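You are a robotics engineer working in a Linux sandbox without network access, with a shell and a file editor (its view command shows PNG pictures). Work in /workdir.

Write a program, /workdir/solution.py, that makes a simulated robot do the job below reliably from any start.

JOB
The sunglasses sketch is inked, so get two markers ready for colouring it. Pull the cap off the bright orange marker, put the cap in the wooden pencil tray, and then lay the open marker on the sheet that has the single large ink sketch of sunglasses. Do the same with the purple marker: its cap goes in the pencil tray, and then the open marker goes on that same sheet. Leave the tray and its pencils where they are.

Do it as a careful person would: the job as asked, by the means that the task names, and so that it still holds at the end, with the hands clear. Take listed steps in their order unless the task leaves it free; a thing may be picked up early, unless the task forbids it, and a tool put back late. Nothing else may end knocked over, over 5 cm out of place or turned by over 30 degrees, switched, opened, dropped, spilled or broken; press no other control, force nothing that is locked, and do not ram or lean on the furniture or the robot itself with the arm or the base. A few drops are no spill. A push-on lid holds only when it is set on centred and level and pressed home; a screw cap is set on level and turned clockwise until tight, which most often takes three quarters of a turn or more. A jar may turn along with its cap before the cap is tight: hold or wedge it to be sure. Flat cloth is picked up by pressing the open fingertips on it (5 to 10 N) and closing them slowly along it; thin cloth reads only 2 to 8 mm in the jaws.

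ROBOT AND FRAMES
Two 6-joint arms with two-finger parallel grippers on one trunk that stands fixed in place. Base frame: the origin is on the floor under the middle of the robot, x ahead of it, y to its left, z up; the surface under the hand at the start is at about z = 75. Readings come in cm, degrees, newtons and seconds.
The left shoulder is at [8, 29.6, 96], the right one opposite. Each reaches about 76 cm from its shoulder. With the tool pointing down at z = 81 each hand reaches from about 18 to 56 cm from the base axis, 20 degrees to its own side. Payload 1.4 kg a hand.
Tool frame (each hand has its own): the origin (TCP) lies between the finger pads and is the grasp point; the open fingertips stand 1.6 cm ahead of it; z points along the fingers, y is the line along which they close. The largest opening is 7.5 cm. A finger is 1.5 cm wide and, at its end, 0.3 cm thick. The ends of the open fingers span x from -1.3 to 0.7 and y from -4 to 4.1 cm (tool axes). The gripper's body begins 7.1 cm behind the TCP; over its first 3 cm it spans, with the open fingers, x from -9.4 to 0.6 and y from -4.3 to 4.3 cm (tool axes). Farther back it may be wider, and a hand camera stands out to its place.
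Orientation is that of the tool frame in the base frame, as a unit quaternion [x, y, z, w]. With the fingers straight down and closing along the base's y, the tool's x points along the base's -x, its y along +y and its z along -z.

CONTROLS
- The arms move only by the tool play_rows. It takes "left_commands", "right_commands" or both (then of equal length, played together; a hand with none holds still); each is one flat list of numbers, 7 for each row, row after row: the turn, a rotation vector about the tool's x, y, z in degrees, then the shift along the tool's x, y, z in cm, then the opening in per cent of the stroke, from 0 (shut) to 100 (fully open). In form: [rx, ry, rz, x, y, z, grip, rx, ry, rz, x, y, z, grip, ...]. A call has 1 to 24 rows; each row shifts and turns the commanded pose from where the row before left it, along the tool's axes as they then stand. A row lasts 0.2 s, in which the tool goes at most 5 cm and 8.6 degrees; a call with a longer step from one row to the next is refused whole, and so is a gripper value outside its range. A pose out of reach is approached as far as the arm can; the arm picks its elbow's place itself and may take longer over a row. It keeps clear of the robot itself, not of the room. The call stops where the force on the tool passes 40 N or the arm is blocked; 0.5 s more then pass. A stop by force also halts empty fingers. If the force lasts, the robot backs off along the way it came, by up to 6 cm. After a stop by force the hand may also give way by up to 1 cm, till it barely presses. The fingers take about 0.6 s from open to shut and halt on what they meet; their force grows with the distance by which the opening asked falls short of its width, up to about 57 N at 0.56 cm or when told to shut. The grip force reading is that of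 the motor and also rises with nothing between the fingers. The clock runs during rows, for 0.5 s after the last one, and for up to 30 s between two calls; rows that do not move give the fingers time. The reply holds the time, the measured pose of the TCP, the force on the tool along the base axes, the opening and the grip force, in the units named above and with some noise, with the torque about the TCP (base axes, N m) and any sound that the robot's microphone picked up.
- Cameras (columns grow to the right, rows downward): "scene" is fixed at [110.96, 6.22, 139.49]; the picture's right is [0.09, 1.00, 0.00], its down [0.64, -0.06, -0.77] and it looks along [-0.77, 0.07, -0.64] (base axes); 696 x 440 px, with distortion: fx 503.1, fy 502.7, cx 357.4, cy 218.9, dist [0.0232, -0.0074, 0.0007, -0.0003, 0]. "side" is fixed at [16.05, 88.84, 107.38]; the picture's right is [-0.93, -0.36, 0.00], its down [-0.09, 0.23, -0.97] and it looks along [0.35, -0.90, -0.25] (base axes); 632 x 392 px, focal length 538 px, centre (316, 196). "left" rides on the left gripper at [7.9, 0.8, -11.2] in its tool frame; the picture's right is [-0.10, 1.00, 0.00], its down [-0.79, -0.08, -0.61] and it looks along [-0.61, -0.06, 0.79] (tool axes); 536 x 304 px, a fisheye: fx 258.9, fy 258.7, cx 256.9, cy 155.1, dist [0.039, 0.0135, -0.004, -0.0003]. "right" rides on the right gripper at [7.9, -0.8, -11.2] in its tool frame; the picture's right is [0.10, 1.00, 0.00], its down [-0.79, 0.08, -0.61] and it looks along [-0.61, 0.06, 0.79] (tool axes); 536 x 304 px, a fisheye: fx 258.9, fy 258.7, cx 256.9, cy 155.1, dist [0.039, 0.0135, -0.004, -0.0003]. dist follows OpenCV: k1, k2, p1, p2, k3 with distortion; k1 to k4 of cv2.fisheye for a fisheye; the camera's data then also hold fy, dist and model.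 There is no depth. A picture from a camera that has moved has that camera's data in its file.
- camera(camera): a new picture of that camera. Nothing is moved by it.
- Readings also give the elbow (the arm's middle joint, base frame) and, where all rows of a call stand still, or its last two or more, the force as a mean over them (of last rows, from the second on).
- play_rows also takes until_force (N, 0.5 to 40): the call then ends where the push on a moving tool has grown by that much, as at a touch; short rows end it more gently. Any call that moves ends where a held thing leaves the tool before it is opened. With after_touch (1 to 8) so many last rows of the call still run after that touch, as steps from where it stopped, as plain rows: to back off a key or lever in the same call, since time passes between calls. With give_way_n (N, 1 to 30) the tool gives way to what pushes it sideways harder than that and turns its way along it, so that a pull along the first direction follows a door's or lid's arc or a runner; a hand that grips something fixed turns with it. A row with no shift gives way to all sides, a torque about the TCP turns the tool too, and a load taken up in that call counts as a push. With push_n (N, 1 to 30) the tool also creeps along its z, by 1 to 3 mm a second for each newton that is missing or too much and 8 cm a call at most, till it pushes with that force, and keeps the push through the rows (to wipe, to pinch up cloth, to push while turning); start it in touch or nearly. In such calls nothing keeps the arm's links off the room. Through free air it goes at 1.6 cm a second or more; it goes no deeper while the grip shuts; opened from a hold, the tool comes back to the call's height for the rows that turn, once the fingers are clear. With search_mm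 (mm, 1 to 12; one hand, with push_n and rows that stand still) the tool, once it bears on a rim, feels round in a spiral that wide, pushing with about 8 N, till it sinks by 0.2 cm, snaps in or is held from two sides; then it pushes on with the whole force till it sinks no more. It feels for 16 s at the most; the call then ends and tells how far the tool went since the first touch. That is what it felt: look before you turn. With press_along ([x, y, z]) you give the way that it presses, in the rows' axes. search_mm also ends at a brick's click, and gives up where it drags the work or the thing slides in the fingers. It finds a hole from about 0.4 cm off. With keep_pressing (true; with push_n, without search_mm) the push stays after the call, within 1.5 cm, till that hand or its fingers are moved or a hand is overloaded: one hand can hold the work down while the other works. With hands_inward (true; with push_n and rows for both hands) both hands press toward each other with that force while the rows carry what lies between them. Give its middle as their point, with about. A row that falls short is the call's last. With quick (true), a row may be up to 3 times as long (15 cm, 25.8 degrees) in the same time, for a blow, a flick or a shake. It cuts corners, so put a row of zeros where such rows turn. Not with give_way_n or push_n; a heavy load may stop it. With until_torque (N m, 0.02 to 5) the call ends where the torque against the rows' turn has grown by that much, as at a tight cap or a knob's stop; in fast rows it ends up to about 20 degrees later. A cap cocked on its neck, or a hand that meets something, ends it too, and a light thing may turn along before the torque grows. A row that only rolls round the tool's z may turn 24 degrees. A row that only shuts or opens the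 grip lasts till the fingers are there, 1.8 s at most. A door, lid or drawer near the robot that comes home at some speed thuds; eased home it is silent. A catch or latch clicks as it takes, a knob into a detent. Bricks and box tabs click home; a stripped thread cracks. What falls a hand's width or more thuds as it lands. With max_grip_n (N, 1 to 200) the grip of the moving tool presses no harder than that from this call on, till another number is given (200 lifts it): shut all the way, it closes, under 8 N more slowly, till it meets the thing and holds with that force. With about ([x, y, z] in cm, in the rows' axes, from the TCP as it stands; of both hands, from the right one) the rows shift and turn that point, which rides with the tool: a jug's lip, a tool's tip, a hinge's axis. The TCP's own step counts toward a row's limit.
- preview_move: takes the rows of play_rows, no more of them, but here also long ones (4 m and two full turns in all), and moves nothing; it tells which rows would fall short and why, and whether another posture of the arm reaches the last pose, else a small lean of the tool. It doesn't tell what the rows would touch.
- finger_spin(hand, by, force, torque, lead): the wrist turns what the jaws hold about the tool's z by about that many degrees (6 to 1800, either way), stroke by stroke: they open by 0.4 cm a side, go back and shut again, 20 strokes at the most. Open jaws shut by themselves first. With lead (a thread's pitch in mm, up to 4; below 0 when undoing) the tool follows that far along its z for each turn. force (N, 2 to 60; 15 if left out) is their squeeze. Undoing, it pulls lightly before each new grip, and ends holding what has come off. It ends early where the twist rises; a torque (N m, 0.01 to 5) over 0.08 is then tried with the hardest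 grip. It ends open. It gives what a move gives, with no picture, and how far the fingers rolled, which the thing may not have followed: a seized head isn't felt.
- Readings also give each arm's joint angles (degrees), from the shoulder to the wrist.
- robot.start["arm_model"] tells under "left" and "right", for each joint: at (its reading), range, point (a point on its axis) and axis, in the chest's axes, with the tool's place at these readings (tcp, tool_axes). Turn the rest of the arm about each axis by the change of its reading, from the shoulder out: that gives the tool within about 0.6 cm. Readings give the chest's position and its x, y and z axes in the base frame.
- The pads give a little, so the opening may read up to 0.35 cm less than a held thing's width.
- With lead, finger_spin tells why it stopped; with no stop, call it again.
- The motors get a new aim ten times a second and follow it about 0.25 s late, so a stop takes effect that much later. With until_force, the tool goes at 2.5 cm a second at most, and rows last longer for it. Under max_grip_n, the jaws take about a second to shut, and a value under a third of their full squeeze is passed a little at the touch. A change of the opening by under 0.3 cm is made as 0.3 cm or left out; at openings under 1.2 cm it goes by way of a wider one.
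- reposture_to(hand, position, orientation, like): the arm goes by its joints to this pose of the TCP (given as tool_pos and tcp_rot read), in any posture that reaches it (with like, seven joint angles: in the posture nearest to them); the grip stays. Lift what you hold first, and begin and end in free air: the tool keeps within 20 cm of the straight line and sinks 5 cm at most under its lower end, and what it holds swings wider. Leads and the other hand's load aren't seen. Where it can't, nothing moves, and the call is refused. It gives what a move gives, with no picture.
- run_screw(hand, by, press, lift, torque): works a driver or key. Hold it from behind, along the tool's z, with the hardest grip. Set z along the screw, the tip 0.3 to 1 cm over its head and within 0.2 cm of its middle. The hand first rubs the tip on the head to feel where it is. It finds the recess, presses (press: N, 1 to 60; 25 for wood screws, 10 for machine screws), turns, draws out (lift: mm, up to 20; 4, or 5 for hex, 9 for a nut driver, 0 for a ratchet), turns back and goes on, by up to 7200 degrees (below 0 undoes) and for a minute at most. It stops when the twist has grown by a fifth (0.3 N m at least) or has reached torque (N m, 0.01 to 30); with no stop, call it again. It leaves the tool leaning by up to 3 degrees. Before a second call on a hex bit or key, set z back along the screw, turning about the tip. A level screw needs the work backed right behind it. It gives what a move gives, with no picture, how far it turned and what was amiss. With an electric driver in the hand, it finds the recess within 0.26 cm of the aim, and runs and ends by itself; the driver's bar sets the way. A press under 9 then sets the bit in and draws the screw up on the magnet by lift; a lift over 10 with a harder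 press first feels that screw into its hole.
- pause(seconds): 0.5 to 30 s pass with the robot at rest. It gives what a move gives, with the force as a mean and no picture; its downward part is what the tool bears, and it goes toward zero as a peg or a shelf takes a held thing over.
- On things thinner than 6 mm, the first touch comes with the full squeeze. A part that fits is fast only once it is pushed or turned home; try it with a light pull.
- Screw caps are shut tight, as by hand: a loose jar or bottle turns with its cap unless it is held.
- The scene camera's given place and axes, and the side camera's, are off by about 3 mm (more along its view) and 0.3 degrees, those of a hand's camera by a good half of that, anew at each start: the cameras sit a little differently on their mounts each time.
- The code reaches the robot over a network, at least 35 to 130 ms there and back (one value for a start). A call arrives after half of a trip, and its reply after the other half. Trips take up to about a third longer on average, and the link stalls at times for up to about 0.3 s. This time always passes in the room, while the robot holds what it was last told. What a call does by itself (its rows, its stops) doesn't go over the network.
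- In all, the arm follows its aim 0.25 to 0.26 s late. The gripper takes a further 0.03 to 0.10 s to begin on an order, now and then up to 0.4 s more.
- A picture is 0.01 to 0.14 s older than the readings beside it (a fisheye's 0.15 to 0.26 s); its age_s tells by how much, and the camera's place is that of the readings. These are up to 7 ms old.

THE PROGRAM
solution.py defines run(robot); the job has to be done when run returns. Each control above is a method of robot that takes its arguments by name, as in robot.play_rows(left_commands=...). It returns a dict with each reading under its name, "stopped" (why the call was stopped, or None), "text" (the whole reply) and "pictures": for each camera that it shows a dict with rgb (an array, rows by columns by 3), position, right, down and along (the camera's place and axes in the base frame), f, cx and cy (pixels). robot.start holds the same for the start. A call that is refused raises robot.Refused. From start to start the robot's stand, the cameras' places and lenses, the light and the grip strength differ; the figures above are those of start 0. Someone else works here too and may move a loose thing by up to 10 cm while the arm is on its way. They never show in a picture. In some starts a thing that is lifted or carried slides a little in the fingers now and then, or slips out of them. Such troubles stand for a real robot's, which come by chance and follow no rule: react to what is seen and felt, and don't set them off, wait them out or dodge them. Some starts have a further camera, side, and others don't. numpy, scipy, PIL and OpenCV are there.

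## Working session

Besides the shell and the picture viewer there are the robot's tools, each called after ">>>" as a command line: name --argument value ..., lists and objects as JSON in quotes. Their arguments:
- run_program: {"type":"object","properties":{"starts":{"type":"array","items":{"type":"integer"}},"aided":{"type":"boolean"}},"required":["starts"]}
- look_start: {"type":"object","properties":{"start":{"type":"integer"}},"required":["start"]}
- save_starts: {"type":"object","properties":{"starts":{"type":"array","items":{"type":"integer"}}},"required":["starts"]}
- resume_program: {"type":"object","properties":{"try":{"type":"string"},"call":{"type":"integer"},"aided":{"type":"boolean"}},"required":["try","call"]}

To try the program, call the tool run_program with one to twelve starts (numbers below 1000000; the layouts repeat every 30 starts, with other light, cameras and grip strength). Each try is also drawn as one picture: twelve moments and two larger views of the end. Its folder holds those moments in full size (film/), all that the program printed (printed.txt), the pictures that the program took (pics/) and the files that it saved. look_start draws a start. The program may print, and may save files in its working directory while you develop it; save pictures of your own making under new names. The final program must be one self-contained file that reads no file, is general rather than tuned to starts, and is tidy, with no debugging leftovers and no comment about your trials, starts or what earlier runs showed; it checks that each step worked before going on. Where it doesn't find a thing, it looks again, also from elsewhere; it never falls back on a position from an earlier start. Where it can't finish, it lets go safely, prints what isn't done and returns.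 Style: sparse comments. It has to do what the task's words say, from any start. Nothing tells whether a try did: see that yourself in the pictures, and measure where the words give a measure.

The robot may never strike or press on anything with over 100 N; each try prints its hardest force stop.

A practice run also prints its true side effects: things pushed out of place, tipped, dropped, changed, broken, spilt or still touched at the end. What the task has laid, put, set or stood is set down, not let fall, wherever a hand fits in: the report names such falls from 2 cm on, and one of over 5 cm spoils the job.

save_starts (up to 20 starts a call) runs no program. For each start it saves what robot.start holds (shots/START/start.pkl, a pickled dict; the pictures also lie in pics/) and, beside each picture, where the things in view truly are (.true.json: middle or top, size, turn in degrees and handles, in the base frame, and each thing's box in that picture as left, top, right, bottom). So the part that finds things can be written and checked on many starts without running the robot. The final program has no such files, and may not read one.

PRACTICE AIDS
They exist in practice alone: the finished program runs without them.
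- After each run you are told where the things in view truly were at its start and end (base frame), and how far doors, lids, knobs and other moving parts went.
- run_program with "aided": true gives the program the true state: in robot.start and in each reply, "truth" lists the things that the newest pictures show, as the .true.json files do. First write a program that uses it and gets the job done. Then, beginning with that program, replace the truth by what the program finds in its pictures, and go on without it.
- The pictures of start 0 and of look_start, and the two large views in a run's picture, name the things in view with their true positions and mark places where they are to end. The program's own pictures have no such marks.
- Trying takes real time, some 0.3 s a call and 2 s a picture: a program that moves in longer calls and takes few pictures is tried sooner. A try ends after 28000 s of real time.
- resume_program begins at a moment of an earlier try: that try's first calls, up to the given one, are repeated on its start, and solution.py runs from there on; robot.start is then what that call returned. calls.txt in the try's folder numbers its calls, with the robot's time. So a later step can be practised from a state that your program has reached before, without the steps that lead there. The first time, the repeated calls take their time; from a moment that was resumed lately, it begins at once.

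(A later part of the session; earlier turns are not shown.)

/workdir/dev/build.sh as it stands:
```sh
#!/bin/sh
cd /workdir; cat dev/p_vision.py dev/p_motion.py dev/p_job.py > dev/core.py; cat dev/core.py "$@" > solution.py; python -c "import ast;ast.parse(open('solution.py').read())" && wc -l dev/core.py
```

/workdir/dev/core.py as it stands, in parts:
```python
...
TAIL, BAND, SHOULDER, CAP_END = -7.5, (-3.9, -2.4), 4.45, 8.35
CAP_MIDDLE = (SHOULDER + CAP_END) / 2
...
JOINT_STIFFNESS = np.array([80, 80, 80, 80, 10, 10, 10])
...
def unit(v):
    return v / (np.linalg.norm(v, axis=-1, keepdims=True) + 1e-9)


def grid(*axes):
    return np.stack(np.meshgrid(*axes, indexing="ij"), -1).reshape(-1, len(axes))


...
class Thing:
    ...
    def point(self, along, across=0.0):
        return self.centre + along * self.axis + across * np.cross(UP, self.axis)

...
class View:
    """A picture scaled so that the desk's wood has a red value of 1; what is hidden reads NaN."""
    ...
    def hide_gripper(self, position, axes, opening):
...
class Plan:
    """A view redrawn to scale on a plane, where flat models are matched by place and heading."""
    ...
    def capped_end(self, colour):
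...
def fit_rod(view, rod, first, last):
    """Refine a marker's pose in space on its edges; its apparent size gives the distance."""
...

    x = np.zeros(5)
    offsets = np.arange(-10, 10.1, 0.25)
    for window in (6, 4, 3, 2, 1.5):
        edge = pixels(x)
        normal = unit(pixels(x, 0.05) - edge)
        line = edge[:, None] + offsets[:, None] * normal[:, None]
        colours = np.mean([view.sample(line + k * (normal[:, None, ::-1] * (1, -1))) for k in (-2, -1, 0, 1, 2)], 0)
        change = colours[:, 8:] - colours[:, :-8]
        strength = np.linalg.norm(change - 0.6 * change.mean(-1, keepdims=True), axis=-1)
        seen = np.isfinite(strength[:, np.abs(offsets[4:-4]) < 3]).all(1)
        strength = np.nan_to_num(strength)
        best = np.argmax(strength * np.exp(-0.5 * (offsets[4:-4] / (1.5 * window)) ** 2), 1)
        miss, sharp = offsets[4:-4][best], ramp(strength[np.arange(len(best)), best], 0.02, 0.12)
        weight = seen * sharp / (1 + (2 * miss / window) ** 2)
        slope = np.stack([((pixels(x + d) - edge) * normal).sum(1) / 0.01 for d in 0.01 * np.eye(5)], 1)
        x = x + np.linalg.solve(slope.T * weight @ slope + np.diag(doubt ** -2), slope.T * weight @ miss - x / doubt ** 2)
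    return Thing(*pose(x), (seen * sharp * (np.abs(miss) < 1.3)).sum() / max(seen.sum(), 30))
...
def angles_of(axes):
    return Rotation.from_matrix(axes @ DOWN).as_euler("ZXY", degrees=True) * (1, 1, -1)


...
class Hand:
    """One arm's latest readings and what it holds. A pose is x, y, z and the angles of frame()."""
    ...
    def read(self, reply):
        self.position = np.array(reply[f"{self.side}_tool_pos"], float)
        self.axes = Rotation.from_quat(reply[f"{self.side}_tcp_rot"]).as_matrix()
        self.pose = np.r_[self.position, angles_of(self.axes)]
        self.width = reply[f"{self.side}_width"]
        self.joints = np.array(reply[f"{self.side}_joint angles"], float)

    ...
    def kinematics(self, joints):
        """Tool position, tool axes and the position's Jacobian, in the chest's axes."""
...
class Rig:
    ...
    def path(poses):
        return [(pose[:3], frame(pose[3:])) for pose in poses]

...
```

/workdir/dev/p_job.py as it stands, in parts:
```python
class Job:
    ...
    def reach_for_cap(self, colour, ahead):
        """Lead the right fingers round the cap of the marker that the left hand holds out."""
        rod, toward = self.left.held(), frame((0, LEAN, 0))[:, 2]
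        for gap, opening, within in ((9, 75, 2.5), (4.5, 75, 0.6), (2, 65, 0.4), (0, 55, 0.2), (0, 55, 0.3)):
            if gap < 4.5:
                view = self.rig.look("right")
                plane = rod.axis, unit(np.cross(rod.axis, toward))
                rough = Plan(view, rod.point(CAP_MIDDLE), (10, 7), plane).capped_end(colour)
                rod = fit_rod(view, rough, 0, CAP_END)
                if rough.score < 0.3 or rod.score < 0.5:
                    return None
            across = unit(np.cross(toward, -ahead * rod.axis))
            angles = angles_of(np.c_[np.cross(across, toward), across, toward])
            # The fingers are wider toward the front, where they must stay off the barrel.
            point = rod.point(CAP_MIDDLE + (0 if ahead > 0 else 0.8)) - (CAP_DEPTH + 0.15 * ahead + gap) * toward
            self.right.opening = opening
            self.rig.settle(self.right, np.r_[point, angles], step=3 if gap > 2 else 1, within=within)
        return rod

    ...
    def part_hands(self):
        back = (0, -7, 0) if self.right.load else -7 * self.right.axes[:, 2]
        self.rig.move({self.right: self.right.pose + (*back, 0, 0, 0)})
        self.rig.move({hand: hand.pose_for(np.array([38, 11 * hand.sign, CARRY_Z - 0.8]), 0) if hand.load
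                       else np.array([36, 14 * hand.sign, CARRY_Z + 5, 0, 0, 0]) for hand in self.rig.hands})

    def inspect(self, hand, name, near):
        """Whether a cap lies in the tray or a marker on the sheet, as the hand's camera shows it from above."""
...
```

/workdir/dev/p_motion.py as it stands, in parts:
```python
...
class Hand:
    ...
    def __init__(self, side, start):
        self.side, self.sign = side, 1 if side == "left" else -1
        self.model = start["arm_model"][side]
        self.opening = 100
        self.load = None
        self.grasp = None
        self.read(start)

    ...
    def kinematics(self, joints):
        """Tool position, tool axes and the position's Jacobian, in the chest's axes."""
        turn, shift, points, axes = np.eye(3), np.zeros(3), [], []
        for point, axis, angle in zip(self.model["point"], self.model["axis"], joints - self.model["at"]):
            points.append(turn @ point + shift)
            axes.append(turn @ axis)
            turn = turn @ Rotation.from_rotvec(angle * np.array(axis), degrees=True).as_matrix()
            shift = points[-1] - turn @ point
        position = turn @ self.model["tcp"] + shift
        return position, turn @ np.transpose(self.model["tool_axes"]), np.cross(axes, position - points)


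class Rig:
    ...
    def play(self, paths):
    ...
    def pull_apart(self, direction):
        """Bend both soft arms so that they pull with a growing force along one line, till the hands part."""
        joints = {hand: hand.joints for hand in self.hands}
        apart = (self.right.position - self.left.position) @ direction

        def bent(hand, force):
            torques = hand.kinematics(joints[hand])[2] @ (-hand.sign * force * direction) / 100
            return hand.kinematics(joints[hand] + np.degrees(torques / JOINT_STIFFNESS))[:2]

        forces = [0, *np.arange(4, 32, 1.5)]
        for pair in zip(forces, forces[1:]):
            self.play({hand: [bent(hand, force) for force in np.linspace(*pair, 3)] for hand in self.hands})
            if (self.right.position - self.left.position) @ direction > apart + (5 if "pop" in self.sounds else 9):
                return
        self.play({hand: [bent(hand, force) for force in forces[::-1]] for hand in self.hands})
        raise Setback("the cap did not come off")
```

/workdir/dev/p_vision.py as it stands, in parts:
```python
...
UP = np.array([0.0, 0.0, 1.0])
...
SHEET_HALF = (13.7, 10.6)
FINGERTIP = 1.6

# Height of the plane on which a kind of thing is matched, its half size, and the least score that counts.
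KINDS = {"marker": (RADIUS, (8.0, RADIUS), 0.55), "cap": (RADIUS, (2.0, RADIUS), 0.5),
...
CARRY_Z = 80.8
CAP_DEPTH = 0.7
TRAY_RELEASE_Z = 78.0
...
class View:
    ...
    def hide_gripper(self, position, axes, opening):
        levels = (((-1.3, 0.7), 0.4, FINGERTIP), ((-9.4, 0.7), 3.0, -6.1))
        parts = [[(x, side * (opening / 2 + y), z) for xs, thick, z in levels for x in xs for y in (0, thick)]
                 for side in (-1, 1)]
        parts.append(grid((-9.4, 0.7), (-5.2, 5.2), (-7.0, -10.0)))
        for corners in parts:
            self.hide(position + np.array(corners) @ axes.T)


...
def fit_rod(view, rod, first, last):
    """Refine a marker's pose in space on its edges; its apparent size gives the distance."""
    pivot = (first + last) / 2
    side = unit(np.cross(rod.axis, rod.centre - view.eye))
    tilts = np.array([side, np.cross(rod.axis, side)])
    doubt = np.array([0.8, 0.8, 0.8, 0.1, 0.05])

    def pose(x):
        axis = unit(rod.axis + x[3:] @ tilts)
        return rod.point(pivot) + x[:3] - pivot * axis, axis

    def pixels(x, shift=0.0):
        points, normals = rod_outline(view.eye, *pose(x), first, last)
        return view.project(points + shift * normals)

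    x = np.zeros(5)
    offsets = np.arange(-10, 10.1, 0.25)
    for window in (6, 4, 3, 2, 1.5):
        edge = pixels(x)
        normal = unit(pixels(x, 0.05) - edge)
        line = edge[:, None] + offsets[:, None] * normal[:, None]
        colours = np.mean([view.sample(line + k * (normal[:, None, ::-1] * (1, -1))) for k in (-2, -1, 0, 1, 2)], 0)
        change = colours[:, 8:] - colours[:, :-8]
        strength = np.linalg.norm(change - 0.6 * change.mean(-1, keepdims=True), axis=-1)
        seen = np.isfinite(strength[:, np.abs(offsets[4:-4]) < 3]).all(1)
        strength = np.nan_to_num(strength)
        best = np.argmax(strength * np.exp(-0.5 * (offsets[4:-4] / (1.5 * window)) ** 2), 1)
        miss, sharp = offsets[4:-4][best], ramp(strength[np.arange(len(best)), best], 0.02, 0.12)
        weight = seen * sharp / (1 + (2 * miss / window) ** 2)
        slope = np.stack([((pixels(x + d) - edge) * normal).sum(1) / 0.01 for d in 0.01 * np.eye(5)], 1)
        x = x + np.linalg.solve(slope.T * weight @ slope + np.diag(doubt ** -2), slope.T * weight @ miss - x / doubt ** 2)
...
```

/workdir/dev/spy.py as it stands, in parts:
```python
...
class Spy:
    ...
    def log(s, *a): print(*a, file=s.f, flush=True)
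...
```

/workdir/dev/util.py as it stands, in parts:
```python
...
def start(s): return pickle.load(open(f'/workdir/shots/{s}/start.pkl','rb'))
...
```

View /workdir/runs/011_start11/film.png

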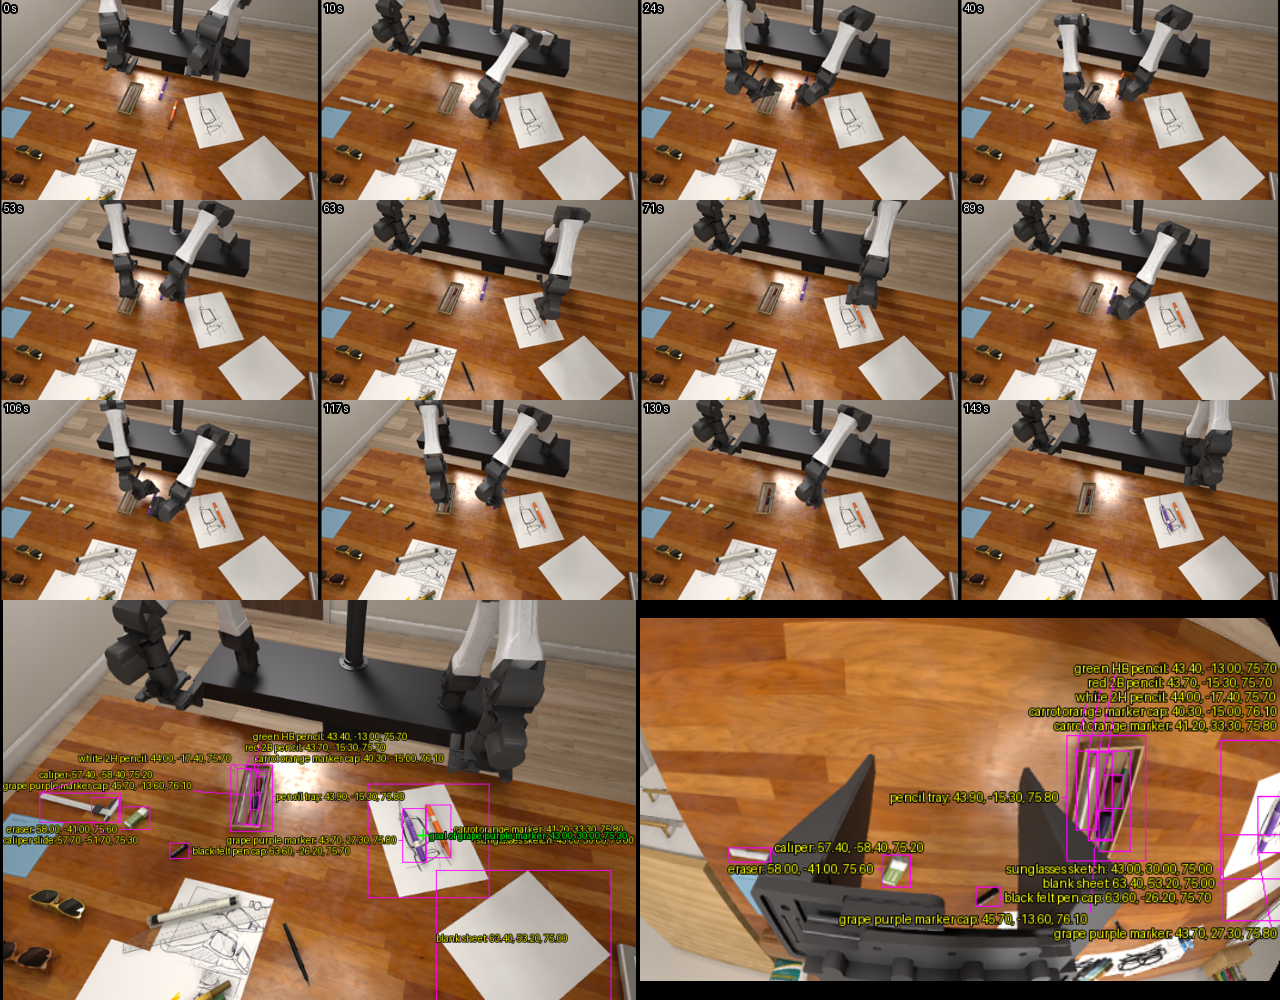

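```bash
cd /workdir && cut -c1-190 runs/011_start11/trace.txt | sed -n '113,200p' | grep -v "sheet\|marker orange\|close_on\|PREVIEW"
```

```text
75 CAM left take>home_in>look
      marker purple [32.23  0.45 75.76] -177.1 0.0 score 0.97
76 76.0 take>home_in>travel>settle L[33.02, 0.66, 79.67][3, 0, 0] w7.5 F[-4, 3, 0]
77 CAM left take>home_in>look
      marker purple [32.38  0.94 75.76] -179.0 0.0 score 0.91
88 88.9 uncap>travel>settle L[45.7, 0.35, 82.09][-1, -50, 2] w1.45 F[-5, 2, 1]
89 89.8 uncap>travel>settle L[45.58, 0.63, 80.93][0, -50, 0] w1.45 F[-4, 0, 1]
90 92.6 uncap>reach_for_cap>settle R[37.37, -7.34, 87.16][1, 50, 1] w5.63 F[-1, 0, 1]
91 93.8 uncap>reach_for_cap>settle R[37.03, -3.77, 83.91][0, 51, -1] w5.63 F[-2, -1, 1]
92 CAM right uncap>reach_for_cap>look
      capped_end purple [44.65 -0.39 79.95] -179.6 -0.0 score 0.77
      fit_rod [44.79  0.05 79.32] 179.3 0.05 score 1.0
93 95.6 uncap>reach_for_cap>settle R[37.33, -1.97, 81.01][-4, 50, -4] w4.83 F[-3, -2, 2]
94 96.5 uncap>reach_for_cap>settle R[37.8, -1.77, 81.26][-4, 50, -3] w4.83 F[-3, 0, 1]
95 CAM right uncap>reach_for_cap>look
      capped_end purple [45.2   0.2  79.49] -178.7 0.01 score 0.8
      fit_rod [44.9   0.28 79.2 ] -179.5 0.06 score 1.0
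96 98.0 uncap>reach_for_cap>settle R[37.58, -0.34, 80.1][-4, 50, -3] w4.13 F[-3, -2, 2]
97 98.9 uncap>reach_for_cap>settle R[37.72, -0.15, 79.93][-4, 50, -3] w4.13 F[-6, -4, 3]
98 CAM right uncap>reach_for_cap>look
      capped_end purple [45.26  0.45 79.37] -177.5 0.02 score 0.8
      fit_rod [44.87  0.38 79.16] -178.5 0.07 score 0.99
99 100.0 uncap>grip>play R[37.78, -0.18, 79.89][-4, 50, -3] w1.39 F[-2, -1, 2]
100 101.1 uncap>pull_apart>play L[45.7, 0.69, 80.94][0, -50, 0] w1.45 F[-8, 1, 2] R[37.65, -0.13, 79.88][-4, 50, -3] w1.39 F[2, -2, 1]
101 102.0 uncap>pull_apart>play L[45.81, 0.74, 80.91][0, -50, 0] w1.45 F[-5, 0, 0] R[37.66, -0.09, 79.86][-4, 50, -4] w1.39 F[6, 0, 1]
102 103.0 uncap>pull_apart>play L[45.87, 0.81, 80.88][0, -50, 0] w1.45 F[-12, 1, 2] R[37.59, -0.09, 79.81][-4, 50, -4] w1.39 F[6, 0, 0]
103 104.0 uncap>pull_apart>play L[45.92, 0.85, 80.86][0, -50, 1] w1.45 F[-8, 0, 2] R[37.48, -0.09, 79.8][-5, 50, -4] w1.39 F[6, -1, 0]
104 104.9 uncap>pull_apart>play L[45.95, 0.89, 80.83][0, -50, 1] w1.45 F[-15, 2, 2] R[37.43, -0.09, 79.8][-5, 50, -4] w1.39 F[6, -1, 1]
105 105.9 uncap>pull_apart>play L[46.04, 0.91, 80.82][0, -49, 1] w1.45 F[-10, 0, 1] R[37.44, -0.07, 79.79][-4, 50, -4] w1.39 F[10, 0, 0]
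106 107.0 uncap>pull_apart>play L[46.07, 0.94, 80.83][0, -50, 1] w1.45 F[-8, 0, 0] R[37.4, -0.07, 79.78][-5, 50, -5] w1.39 F[11, 0, 1]
107 108.0 uncap>pull_apart>play L[46.14, 0.97, 80.8][0, -49, 1] w1.45 F[-12, 0, 2] R[37.36, -0.06, 79.76][-5, 50, -5] w1.39 F[12, 0, 1]
108 109.0 uncap>pull_apart>play L[54.52, 2.81, 82.98][-13, -48, 28] w1.45 F[-2, 1, 0] R[28.96, -0.32, 79.12][-18, 44, -31] w1.38 F[3, 2, 0] heard: pop
109 110.3 uncap>part_hands R[28.7, -7.34, 78.96][-20, 44, -33] w1.38 F[4, 0, -1]
110 113.7 uncap>part_hands L[39.51, 10.63, 81.1][0, 0, 2] w1.45 F[-1, 2, -2] R[37.1, -11.3, 80.43][-1, 0, 3] w1.38 F[5, 2, -3]
111 CAM scene stow>find>sightings>survey>look
      tray [ 43.51 -15.01  76.5 ] 11.4 0.0 score 0.55
      cap orange [ 39.8  -14.75  75.76] 0.0 0.0 score 0.52
113 115.6 stow>travel>settle R[45.69, -13.31, 81.77][12, 0, 5] w1.38 F[-8, -2, 1]
114 116.7 stow>travel>settle R[45.44, -13.52, 80.68][11, 0, 4] w1.38 F[-8, -2, 1]
115 CAM scene stow>survey>look
      tray [ 43.49 -14.64  76.5 ] 8.6 0.0 score 0.34
      cap orange [ 50.15 -13.54  75.76] 11.9 0.0 score 0.24
116 CAM right stow>look
      tray [ 42.77 -15.59  76.5 ] 11.4 0.0 score 0.42
117 118.4 stow>settle R[45.74, -13.92, 80.5][11, 0, 4] w1.38 F[-3, 0, 1]
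118 119.8 stow>release>lower R[45.86, -13.81, 78.84][11, 0, 5] w1.38 F[-2, 0, 0]
119 120.8 stow>release>lower R[45.53, -13.91, 78.26][11, 0, 4] w1.38 F[-3, -1, 1]
120 121.8 stow>release>lower R[45.47, -13.94, 78.05][11, 0, 3] w1.38 F[-4, 0, 1]
121 123.2 stow>release>grip>play R[45.47, -13.89, 78.07][11, 0, 3] w2.38 F[0, 0, 0]
122 124.8 stow>release>rise>settle R[45.13, -14.09, 81.57][11, 0, 2] w2.38 F[0, 0, -3]
123 125.7 stow>release>rise>settle R[45.49, -13.92, 82.77][11, 0, 3] w2.38 F[-1, 0, -2]
125 127.1 stow>inspect>travel>settle R[37.95, -15.06, 86.33][0, 0, 1] w7.46 F[4, 1, 0]
126 CAM right stow>inspect>look
      tray [ 44.03 -15.32  76.5 ] 12.6 0.0 score 0.71
      cap purple [ 45.62 -13.8   75.76] 12.5 0.0 score 0.98
127 129.8 lay>park R[29.93, -35.96, 92.16][0, 0, 0] w7.46 F[6, 0, 1]
128 CAM scene lay>find>sightings>survey>look
      tray [ 43.5  -15.03  76.5 ] 11.4 0.0 score 0.76
      cap purple [ 45.36 -13.43  75.76] 12.5 0.0 score 0.95
      cap orange [ 39.74 -14.81  75.76] 12.5 0.0 score 0.89
130 132.6 lay>travel>settle L[45.17, 27.99, 81.2][27, 0, 1] w1.45 F[-5, 0, 0]
131 CAM left lay>look
132 134.5 lay>release>lower L[45.25, 28.13, 78.34][27, 0, 1] w1.45 F[0, 0, 0]
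133 135.4 lay>release>lower L[45.12, 28.16, 78.04][27, 0, 1] w1.45 F[0, -1, 0]
134 136.4 lay>release>lower L[44.81, 28.15, 77.45][27, 0, 0] w1.45 F[-2, 0, 1]
```

```bash
cd /workdir && cat > dev/t13.py <<'E'
import sys,glob,pickle; sys.path.insert(0,'dev')
import core
from core import *
np.set_printoptions(precision=2,suppress=True,linewidth=190)
def load(run,n): return pickle.load(open(glob.glob(f'{run}/s{n:02d}_*.pkl')[0],'rb'))
st=pickle.load(open('shots/3/start.pkl','rb'))
B=grid((-9.4,.7),(-5.2,5.2),(-7,-10))
for n,sg in((6,1),(19,-1)):
  d=load('runs/010_start3',n)
  for side in('left','right'):
    h=Hand(side,st); h.read(d['r'])
    for F in (0,10,15,20,25,31):
      tq=h.kinematics(h.joints)[2]@(-h.sign*F*sg*np.array([1,0,0]))/100
      p,R,_=h.kinematics(h.joints+np.degrees(tq/JOINT_STIFFNESS)); p=p+[0,0,96]
      print(sg,side,F,p,angles_of(R),'low',(p+B@R.T)[:,2].min().round(1))
D=[]
for run in sorted(glob.glob('runs/010_*')):
  for n,n0,nt,col,sg in ((5,6,10,'orange',1),(6,6,10,'orange',1),(18,19,23,'purple',-1),(19,19,23,'purple',-1)):
    d=load(run,n); R=Hand('right',st);L=Hand('left',st);R.read(d['r']);L.read(d['r']); v=View(d['right']); v.hide_gripper(R.position,R.axes,R.width)
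    ax=-L.axes[:,0]*sg; c=L.position+L.axes[:,2]*.9+(2 if sg>0 else 1)*ax
    m=Plan(v,c+CAP_MIDDLE*ax,(9,6),(ax,unit(np.cross(-R.axes[:,2],ax)))).capped_end(col)
    dt=load(run,nt); t=[t for t in dt['truth'] if col+' marker cap' in t['name']][0]; R.read(dt['r']); depth=((t['centre']-R.position)@R.axes)[2]
    R.read(load(run,n0)['r']); D.append((v,m,R.position,R.axes,depth))
def test(it):
    E=[]
    for v,m,p,R,depth in D:
        f=m
        for i in range(it): f=fit_rod(v,Thing(f.point(6)-6*m.axis,m.axis),0,CAP_END)
        E.append(((f.point(CAP_MIDDLE)-p)@R)[2]-depth)
    E=np.reshape(E,(-1,4)); return E
if __name__=='__main__':
  for it in(1,3): E=test(it); print(it,E.T,E.mean(0),E.std(0))
E
python dev/t13.py
```

```text
1 left 0 [37.42  0.69 81.19] [  0.66 -49.05  -0.83] low 81.8
1 left 10 [31.58  0.95 80.66] [ 11.46 -46.85 -20.6 ] low 79.1
1 left 15 [28.85  1.19 80.8 ] [ 16.52 -44.76 -29.79] low 78.1
1 left 20 [26.29  1.47 81.18] [ 21.14 -42.05 -38.31] low 77.4
1 left 25 [23.91  1.78 81.77] [ 25.23 -38.77 -46.08] low 77.0
1 left 31 [21.34  2.15 82.7 ] [ 29.42 -34.18 -54.37] low 76.8
1 right 0 [46.22  0.44 80.09] [ 0.02 50.55 -0.32] low 80.5
1 right 10 [52.1  -0.41 81.89] [11.03 49.53 20.05] low 82.0
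1 right 15 [55.04 -1.02 83.23] [15.64 48.19 29.68] low 83.2
1 right 20 [57.91 -1.78 84.86] [19.49 46.45 38.8 ] low 84.5
1 right 25 [60.67 -2.69 86.78] [22.59 44.42 47.41] low 86.2
1 right 31 [63.79 -3.97 89.44] [25.39 41.75 57.12] low 88.4
-1 left 0 [45.65  0.67 81.22] [ -0.46 -49.36   0.53] low 81.8
-1 left 10 [51.53  1.47 82.98] [-11.2  -48.25  20.62] low 83.3
-1 left 15 [54.45  2.05 84.31] [-15.68 -46.87  30.13] low 84.4
-1 left 20 [57.31  2.77 85.94] [-19.43 -45.1   39.14] low 85.8
-1 left 25 [60.06  3.63 87.85] [-22.44 -43.04  47.67] low 87.4
-1 left 31 [63.16  4.87 90.52] [-25.15 -40.34  57.31] low 89.6
-1 right 0 [37.31 -0.14 80.41] [ 1.83 50.02  3.39] low 80.9
-1 right 10 [31.3  -0.43 79.7 ] [ -9.27  48.49 -17.13] low 78.4
-1 right 15 [28.47 -0.7  79.77] [-14.65  46.71 -26.85] low 77.4
-1 right 20 [25.81 -1.04 80.09] [-19.64  44.26 -35.93] low 76.6
-1 right 25 [23.35 -1.4  80.63] [-24.12  41.2  -44.24] low 76.0
-1 right 31 [20.67 -1.85 81.54] [-28.75  36.81 -53.14] low 75.8
1 [[ 0.34 -0.58  0.16  0.64  0.01  0.06 -0.33  0.05]
 [ 0.35 -0.47  0.23  0.47  0.04 -0.05  0.38  0.49]
 [-0.67 -0.44 -0.49 -0.23 -0.06 -0.14 -0.41 -0.35]
 [-0.67 -0.44 -0.39 -0.32 -0.01 -0.15 -0.34 -0.33]] [ 0.04  0.18 -0.35 -0.33] [0.35 0.31 0.19 0.18]
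3 [[ 0.35  0.29  0.4   0.93  0.66  0.79 -0.3   1.03]
 [ 0.41 -0.43  0.35  0.71  0.06  0.55  0.52  0.68]
 [-0.68 -0.41 -0.55 -0.29 -0.04 -0.1  -0.43 -0.33]
 [-0.67 -0.41 -0.43 -0.36 -0.   -0.12 -0.35 -0.33]] [ 0.52  0.36 -0.35 -0.33] [0.4  0.35 0.2  0.19]
```

```bash
cd /workdir && cat > dev/t14.py <<'E'
import sys,io,contextlib,inspect; sys.path.insert(0,'dev')
with contextlib.redirect_stdout(io.StringIO()): from t13 import *
import t13
src=inspect.getsource(core.fit_rod)
for feat in ('colours','np.log(colours)*.5','np.sqrt(colours)*1.4'):
 for lum in (.3,.6,.8):
  for first in (0,2.5):
    s=src.replace('change = colours[:, 8:]',f'colours={feat}; change = colours[:, 8:]').replace('0.6 * change',f'{lum} * change').replace('    pivot =',f'    first={first}; pivot =')
    g=dict(vars(core)); exec(s,g); t13.fit_rod=g['fit_rod']; E=t13.test(3)
    ref=E[:,2:].mean(1,keepdims=True)
    print(feat,lum,first,E.mean(0),E.std(0),(E-ref).std(0)[:2])
E
python dev/t14.py
```

```text
colours 0.3 0 [ 1.05  0.53 -0.31 -0.32] [0.32 0.14 0.21 0.19] [0.2  0.14]
colours 0.3 2.5 [ 0.44 -0.23 -0.26 -0.32] [0.59 0.24 0.2  0.19] [0.47 0.13]
colours 0.6 0 [ 0.52  0.36 -0.35 -0.33] [0.4  0.35 0.2  0.19] [0.37 0.41]
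colours 0.6 2.5 [ 0.08 -0.17 -0.34 -0.32] [0.31 0.21 0.2  0.2 ] [0.23 0.19]
colours 0.8 0 [ 0.01  0.22 -0.37 -0.33] [0.33 0.4  0.2  0.18] [0.35 0.45]
colours 0.8 2.5 [-0.13 -0.05 -0.36 -0.33] [0.23 0.21 0.2  0.19] [0.14 0.19]
np.log(colours)*.5 0.3 0 [ 0.66 -0.08 -0.07 -0.09] [0.29 0.2  0.25 0.2 ] [0.26 0.08]
np.log(colours)*.5 0.3 2.5 [ 0.78 -0.1   0.03 -0.06] [0.32 0.22 0.25 0.21] [0.21 0.07]
np.log(colours)*.5 0.6 0 [ 0.22 -0.07 -0.05  0.  ] [0.24 0.19 0.25 0.22] [0.21 0.1 ]
np.log(colours)*.5 0.6 2.5 [ 0.54 -0.07  0.03  0.03] [0.33 0.21 0.26 0.22] [0.32 0.08]
np.log(colours)*.5 0.8 0 [-0.04 -0.06  0.01  0.24] [0.24 0.19 0.22 0.21] [0.22 0.1 ]
np.log(colours)*.5 0.8 2.5 [0.24 0.08 0.11 0.24] [0.49 0.31 0.23 0.21] [0.48 0.24]
np.sqrt(colours)*1.4 0.3 0 [ 1.01  0.03 -0.2  -0.2 ] [0.3  0.3  0.22 0.19] [0.16 0.32]
np.sqrt(colours)*1.4 0.3 2.5 [ 0.56 -0.18 -0.13 -0.19] [0.46 0.21 0.22 0.19] [0.33 0.07]
np.sqrt(colours)*1.4 0.6 0 [-0.05 -0.16 -0.21 -0.16] [0.18 0.2  0.22 0.2 ] [0.11 0.07]
np.sqrt(colours)*1.4 0.6 2.5 [ 0.08 -0.18 -0.17 -0.15] [0.15 0.2  0.22 0.21] [0.16 0.07]
np.sqrt(colours)*1.4 0.8 0 [-0.18 -0.14 -0.17  0.03] [0.23 0.18 0.21 0.2 ] [0.15 0.1 ]
np.sqrt(colours)*1.4 0.8 2.5 [-0.02 -0.23 -0.12  0.03] [0.34 0.19 0.2  0.2 ] [0.39 0.11]
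```

```bash
cd /workdir && python - <<'E'
def sub(f,*pairs):
    s=open(f).read()
    for a,b in zip(pairs[::2],pairs[1::2]):
        assert s.count(a)==1,(a,s.count(a)); s=s.replace(a,b)
    open(f,'w').write(s)
open('dev/ed.py','w').write('''def sub(f,*pairs):
    f='/workdir/dev/p_'+f+'.py'; s=open(f).read()
    for a,b in zip(pairs[::2],pairs[1::2]):
        assert s.count(a)==1,(a,s.count(a)); s=s.replace(a,b)
    open(f,'w').write(s)
def between(f,a,b,new):
    f='/workdir/dev/p_'+f+'.py'; s=open(f).read(); i=s.index(a); j=s.index(b,i) if b else len(s)
    open(f,'w').write(s[:i]+new+s[j:])
''')
sub('dev/p_vision.py',
'change = colours[:, 8:] - colours[:, :-8]','change = 1.4 * (np.sqrt(colours[:, 8:]) - np.sqrt(colours[:, :-8]))',
'doubt = np.array([0.8, 0.8, 0.8, 0.1, 0.05])','doubt = np.array([1.2, 1.2, 1.2, 0.1, 0.05])',
'for window in (6, 4, 3, 2, 1.5):','for window in (6, 6, 5, 4, 4, 3, 2, 1.5):',
'FINGERTIP = 1.6\n','FINGERTIP = 1.6\nGRIPPER_BODY = ((-9.4, 0.7), (-5.2, 5.2), (-7.0, -10.0))\n',
'parts.append(grid((-9.4, 0.7), (-5.2, 5.2), (-7.0, -10.0)))','parts.append(grid(*GRIPPER_BODY))')
sub('dev/p_motion.py',
'''        forces = [0, *np.arange(4, 32, 1.5)]
        for pair in zip(forces, forces[1:]):
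            self.play({hand: [bent(hand, force) for force in np.linspace(*pair, 3)] for hand in self.hands})
''','''        def aims(force):
            # The hands spring to their aims when the cap gives, so both rise till those are clear of the desk.
            poses = [bent(hand, force) for hand in self.hands]
            lowest = min((position + grid(*GRIPPER_BODY) @ axes.T)[:, 2].min() for position, axes in poses)
            return [(position + np.clip(CARRY_Z - lowest, 0, force / 3) * UP, axes) for position, axes in poses]

        def load(forces):
            self.play(dict(zip(self.hands, zip(*map(aims, forces)))))

        forces = [0, *np.arange(4, 32, 1.5)]
        for pair in zip(forces, forces[1:]):
            load(np.linspace(*pair, 3))
''',
'''        self.play({hand: [bent(hand, force) for force in forces[::-1]] for hand in self.hands})
''','''        load(forces[::-1])
''',
'''"""Tool position, tool axes and the position's Jacobian, in the chest's axes."""
        turn, shift, points, axes = np.eye(3), np.zeros(3), [], []''','''"""Tool position, tool axes and the position's change with each joint."""
        turn, shift, points, axes = np.eye(3), self.chest, [], []''',
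'''        self.model = start["arm_model"][side]
''','''        self.model, self.chest = start["arm_model"][side], np.array(start["chest position"], float)
''')
sub('dev/p_job.py','(CAP_DEPTH + 0.15 * ahead + gap)','(CAP_DEPTH + gap)',
'back = (0, -7, 0) if','back = (0, -7, 0.5) if')
sub('dev/p_vision.py','CAP_DEPTH = 0.7','CAP_DEPTH = 0.8')
E
cat >> dev/spy.py <<'E'
E
dev/build.sh dev/spy.py
```

```text
844 dev/core.py
```

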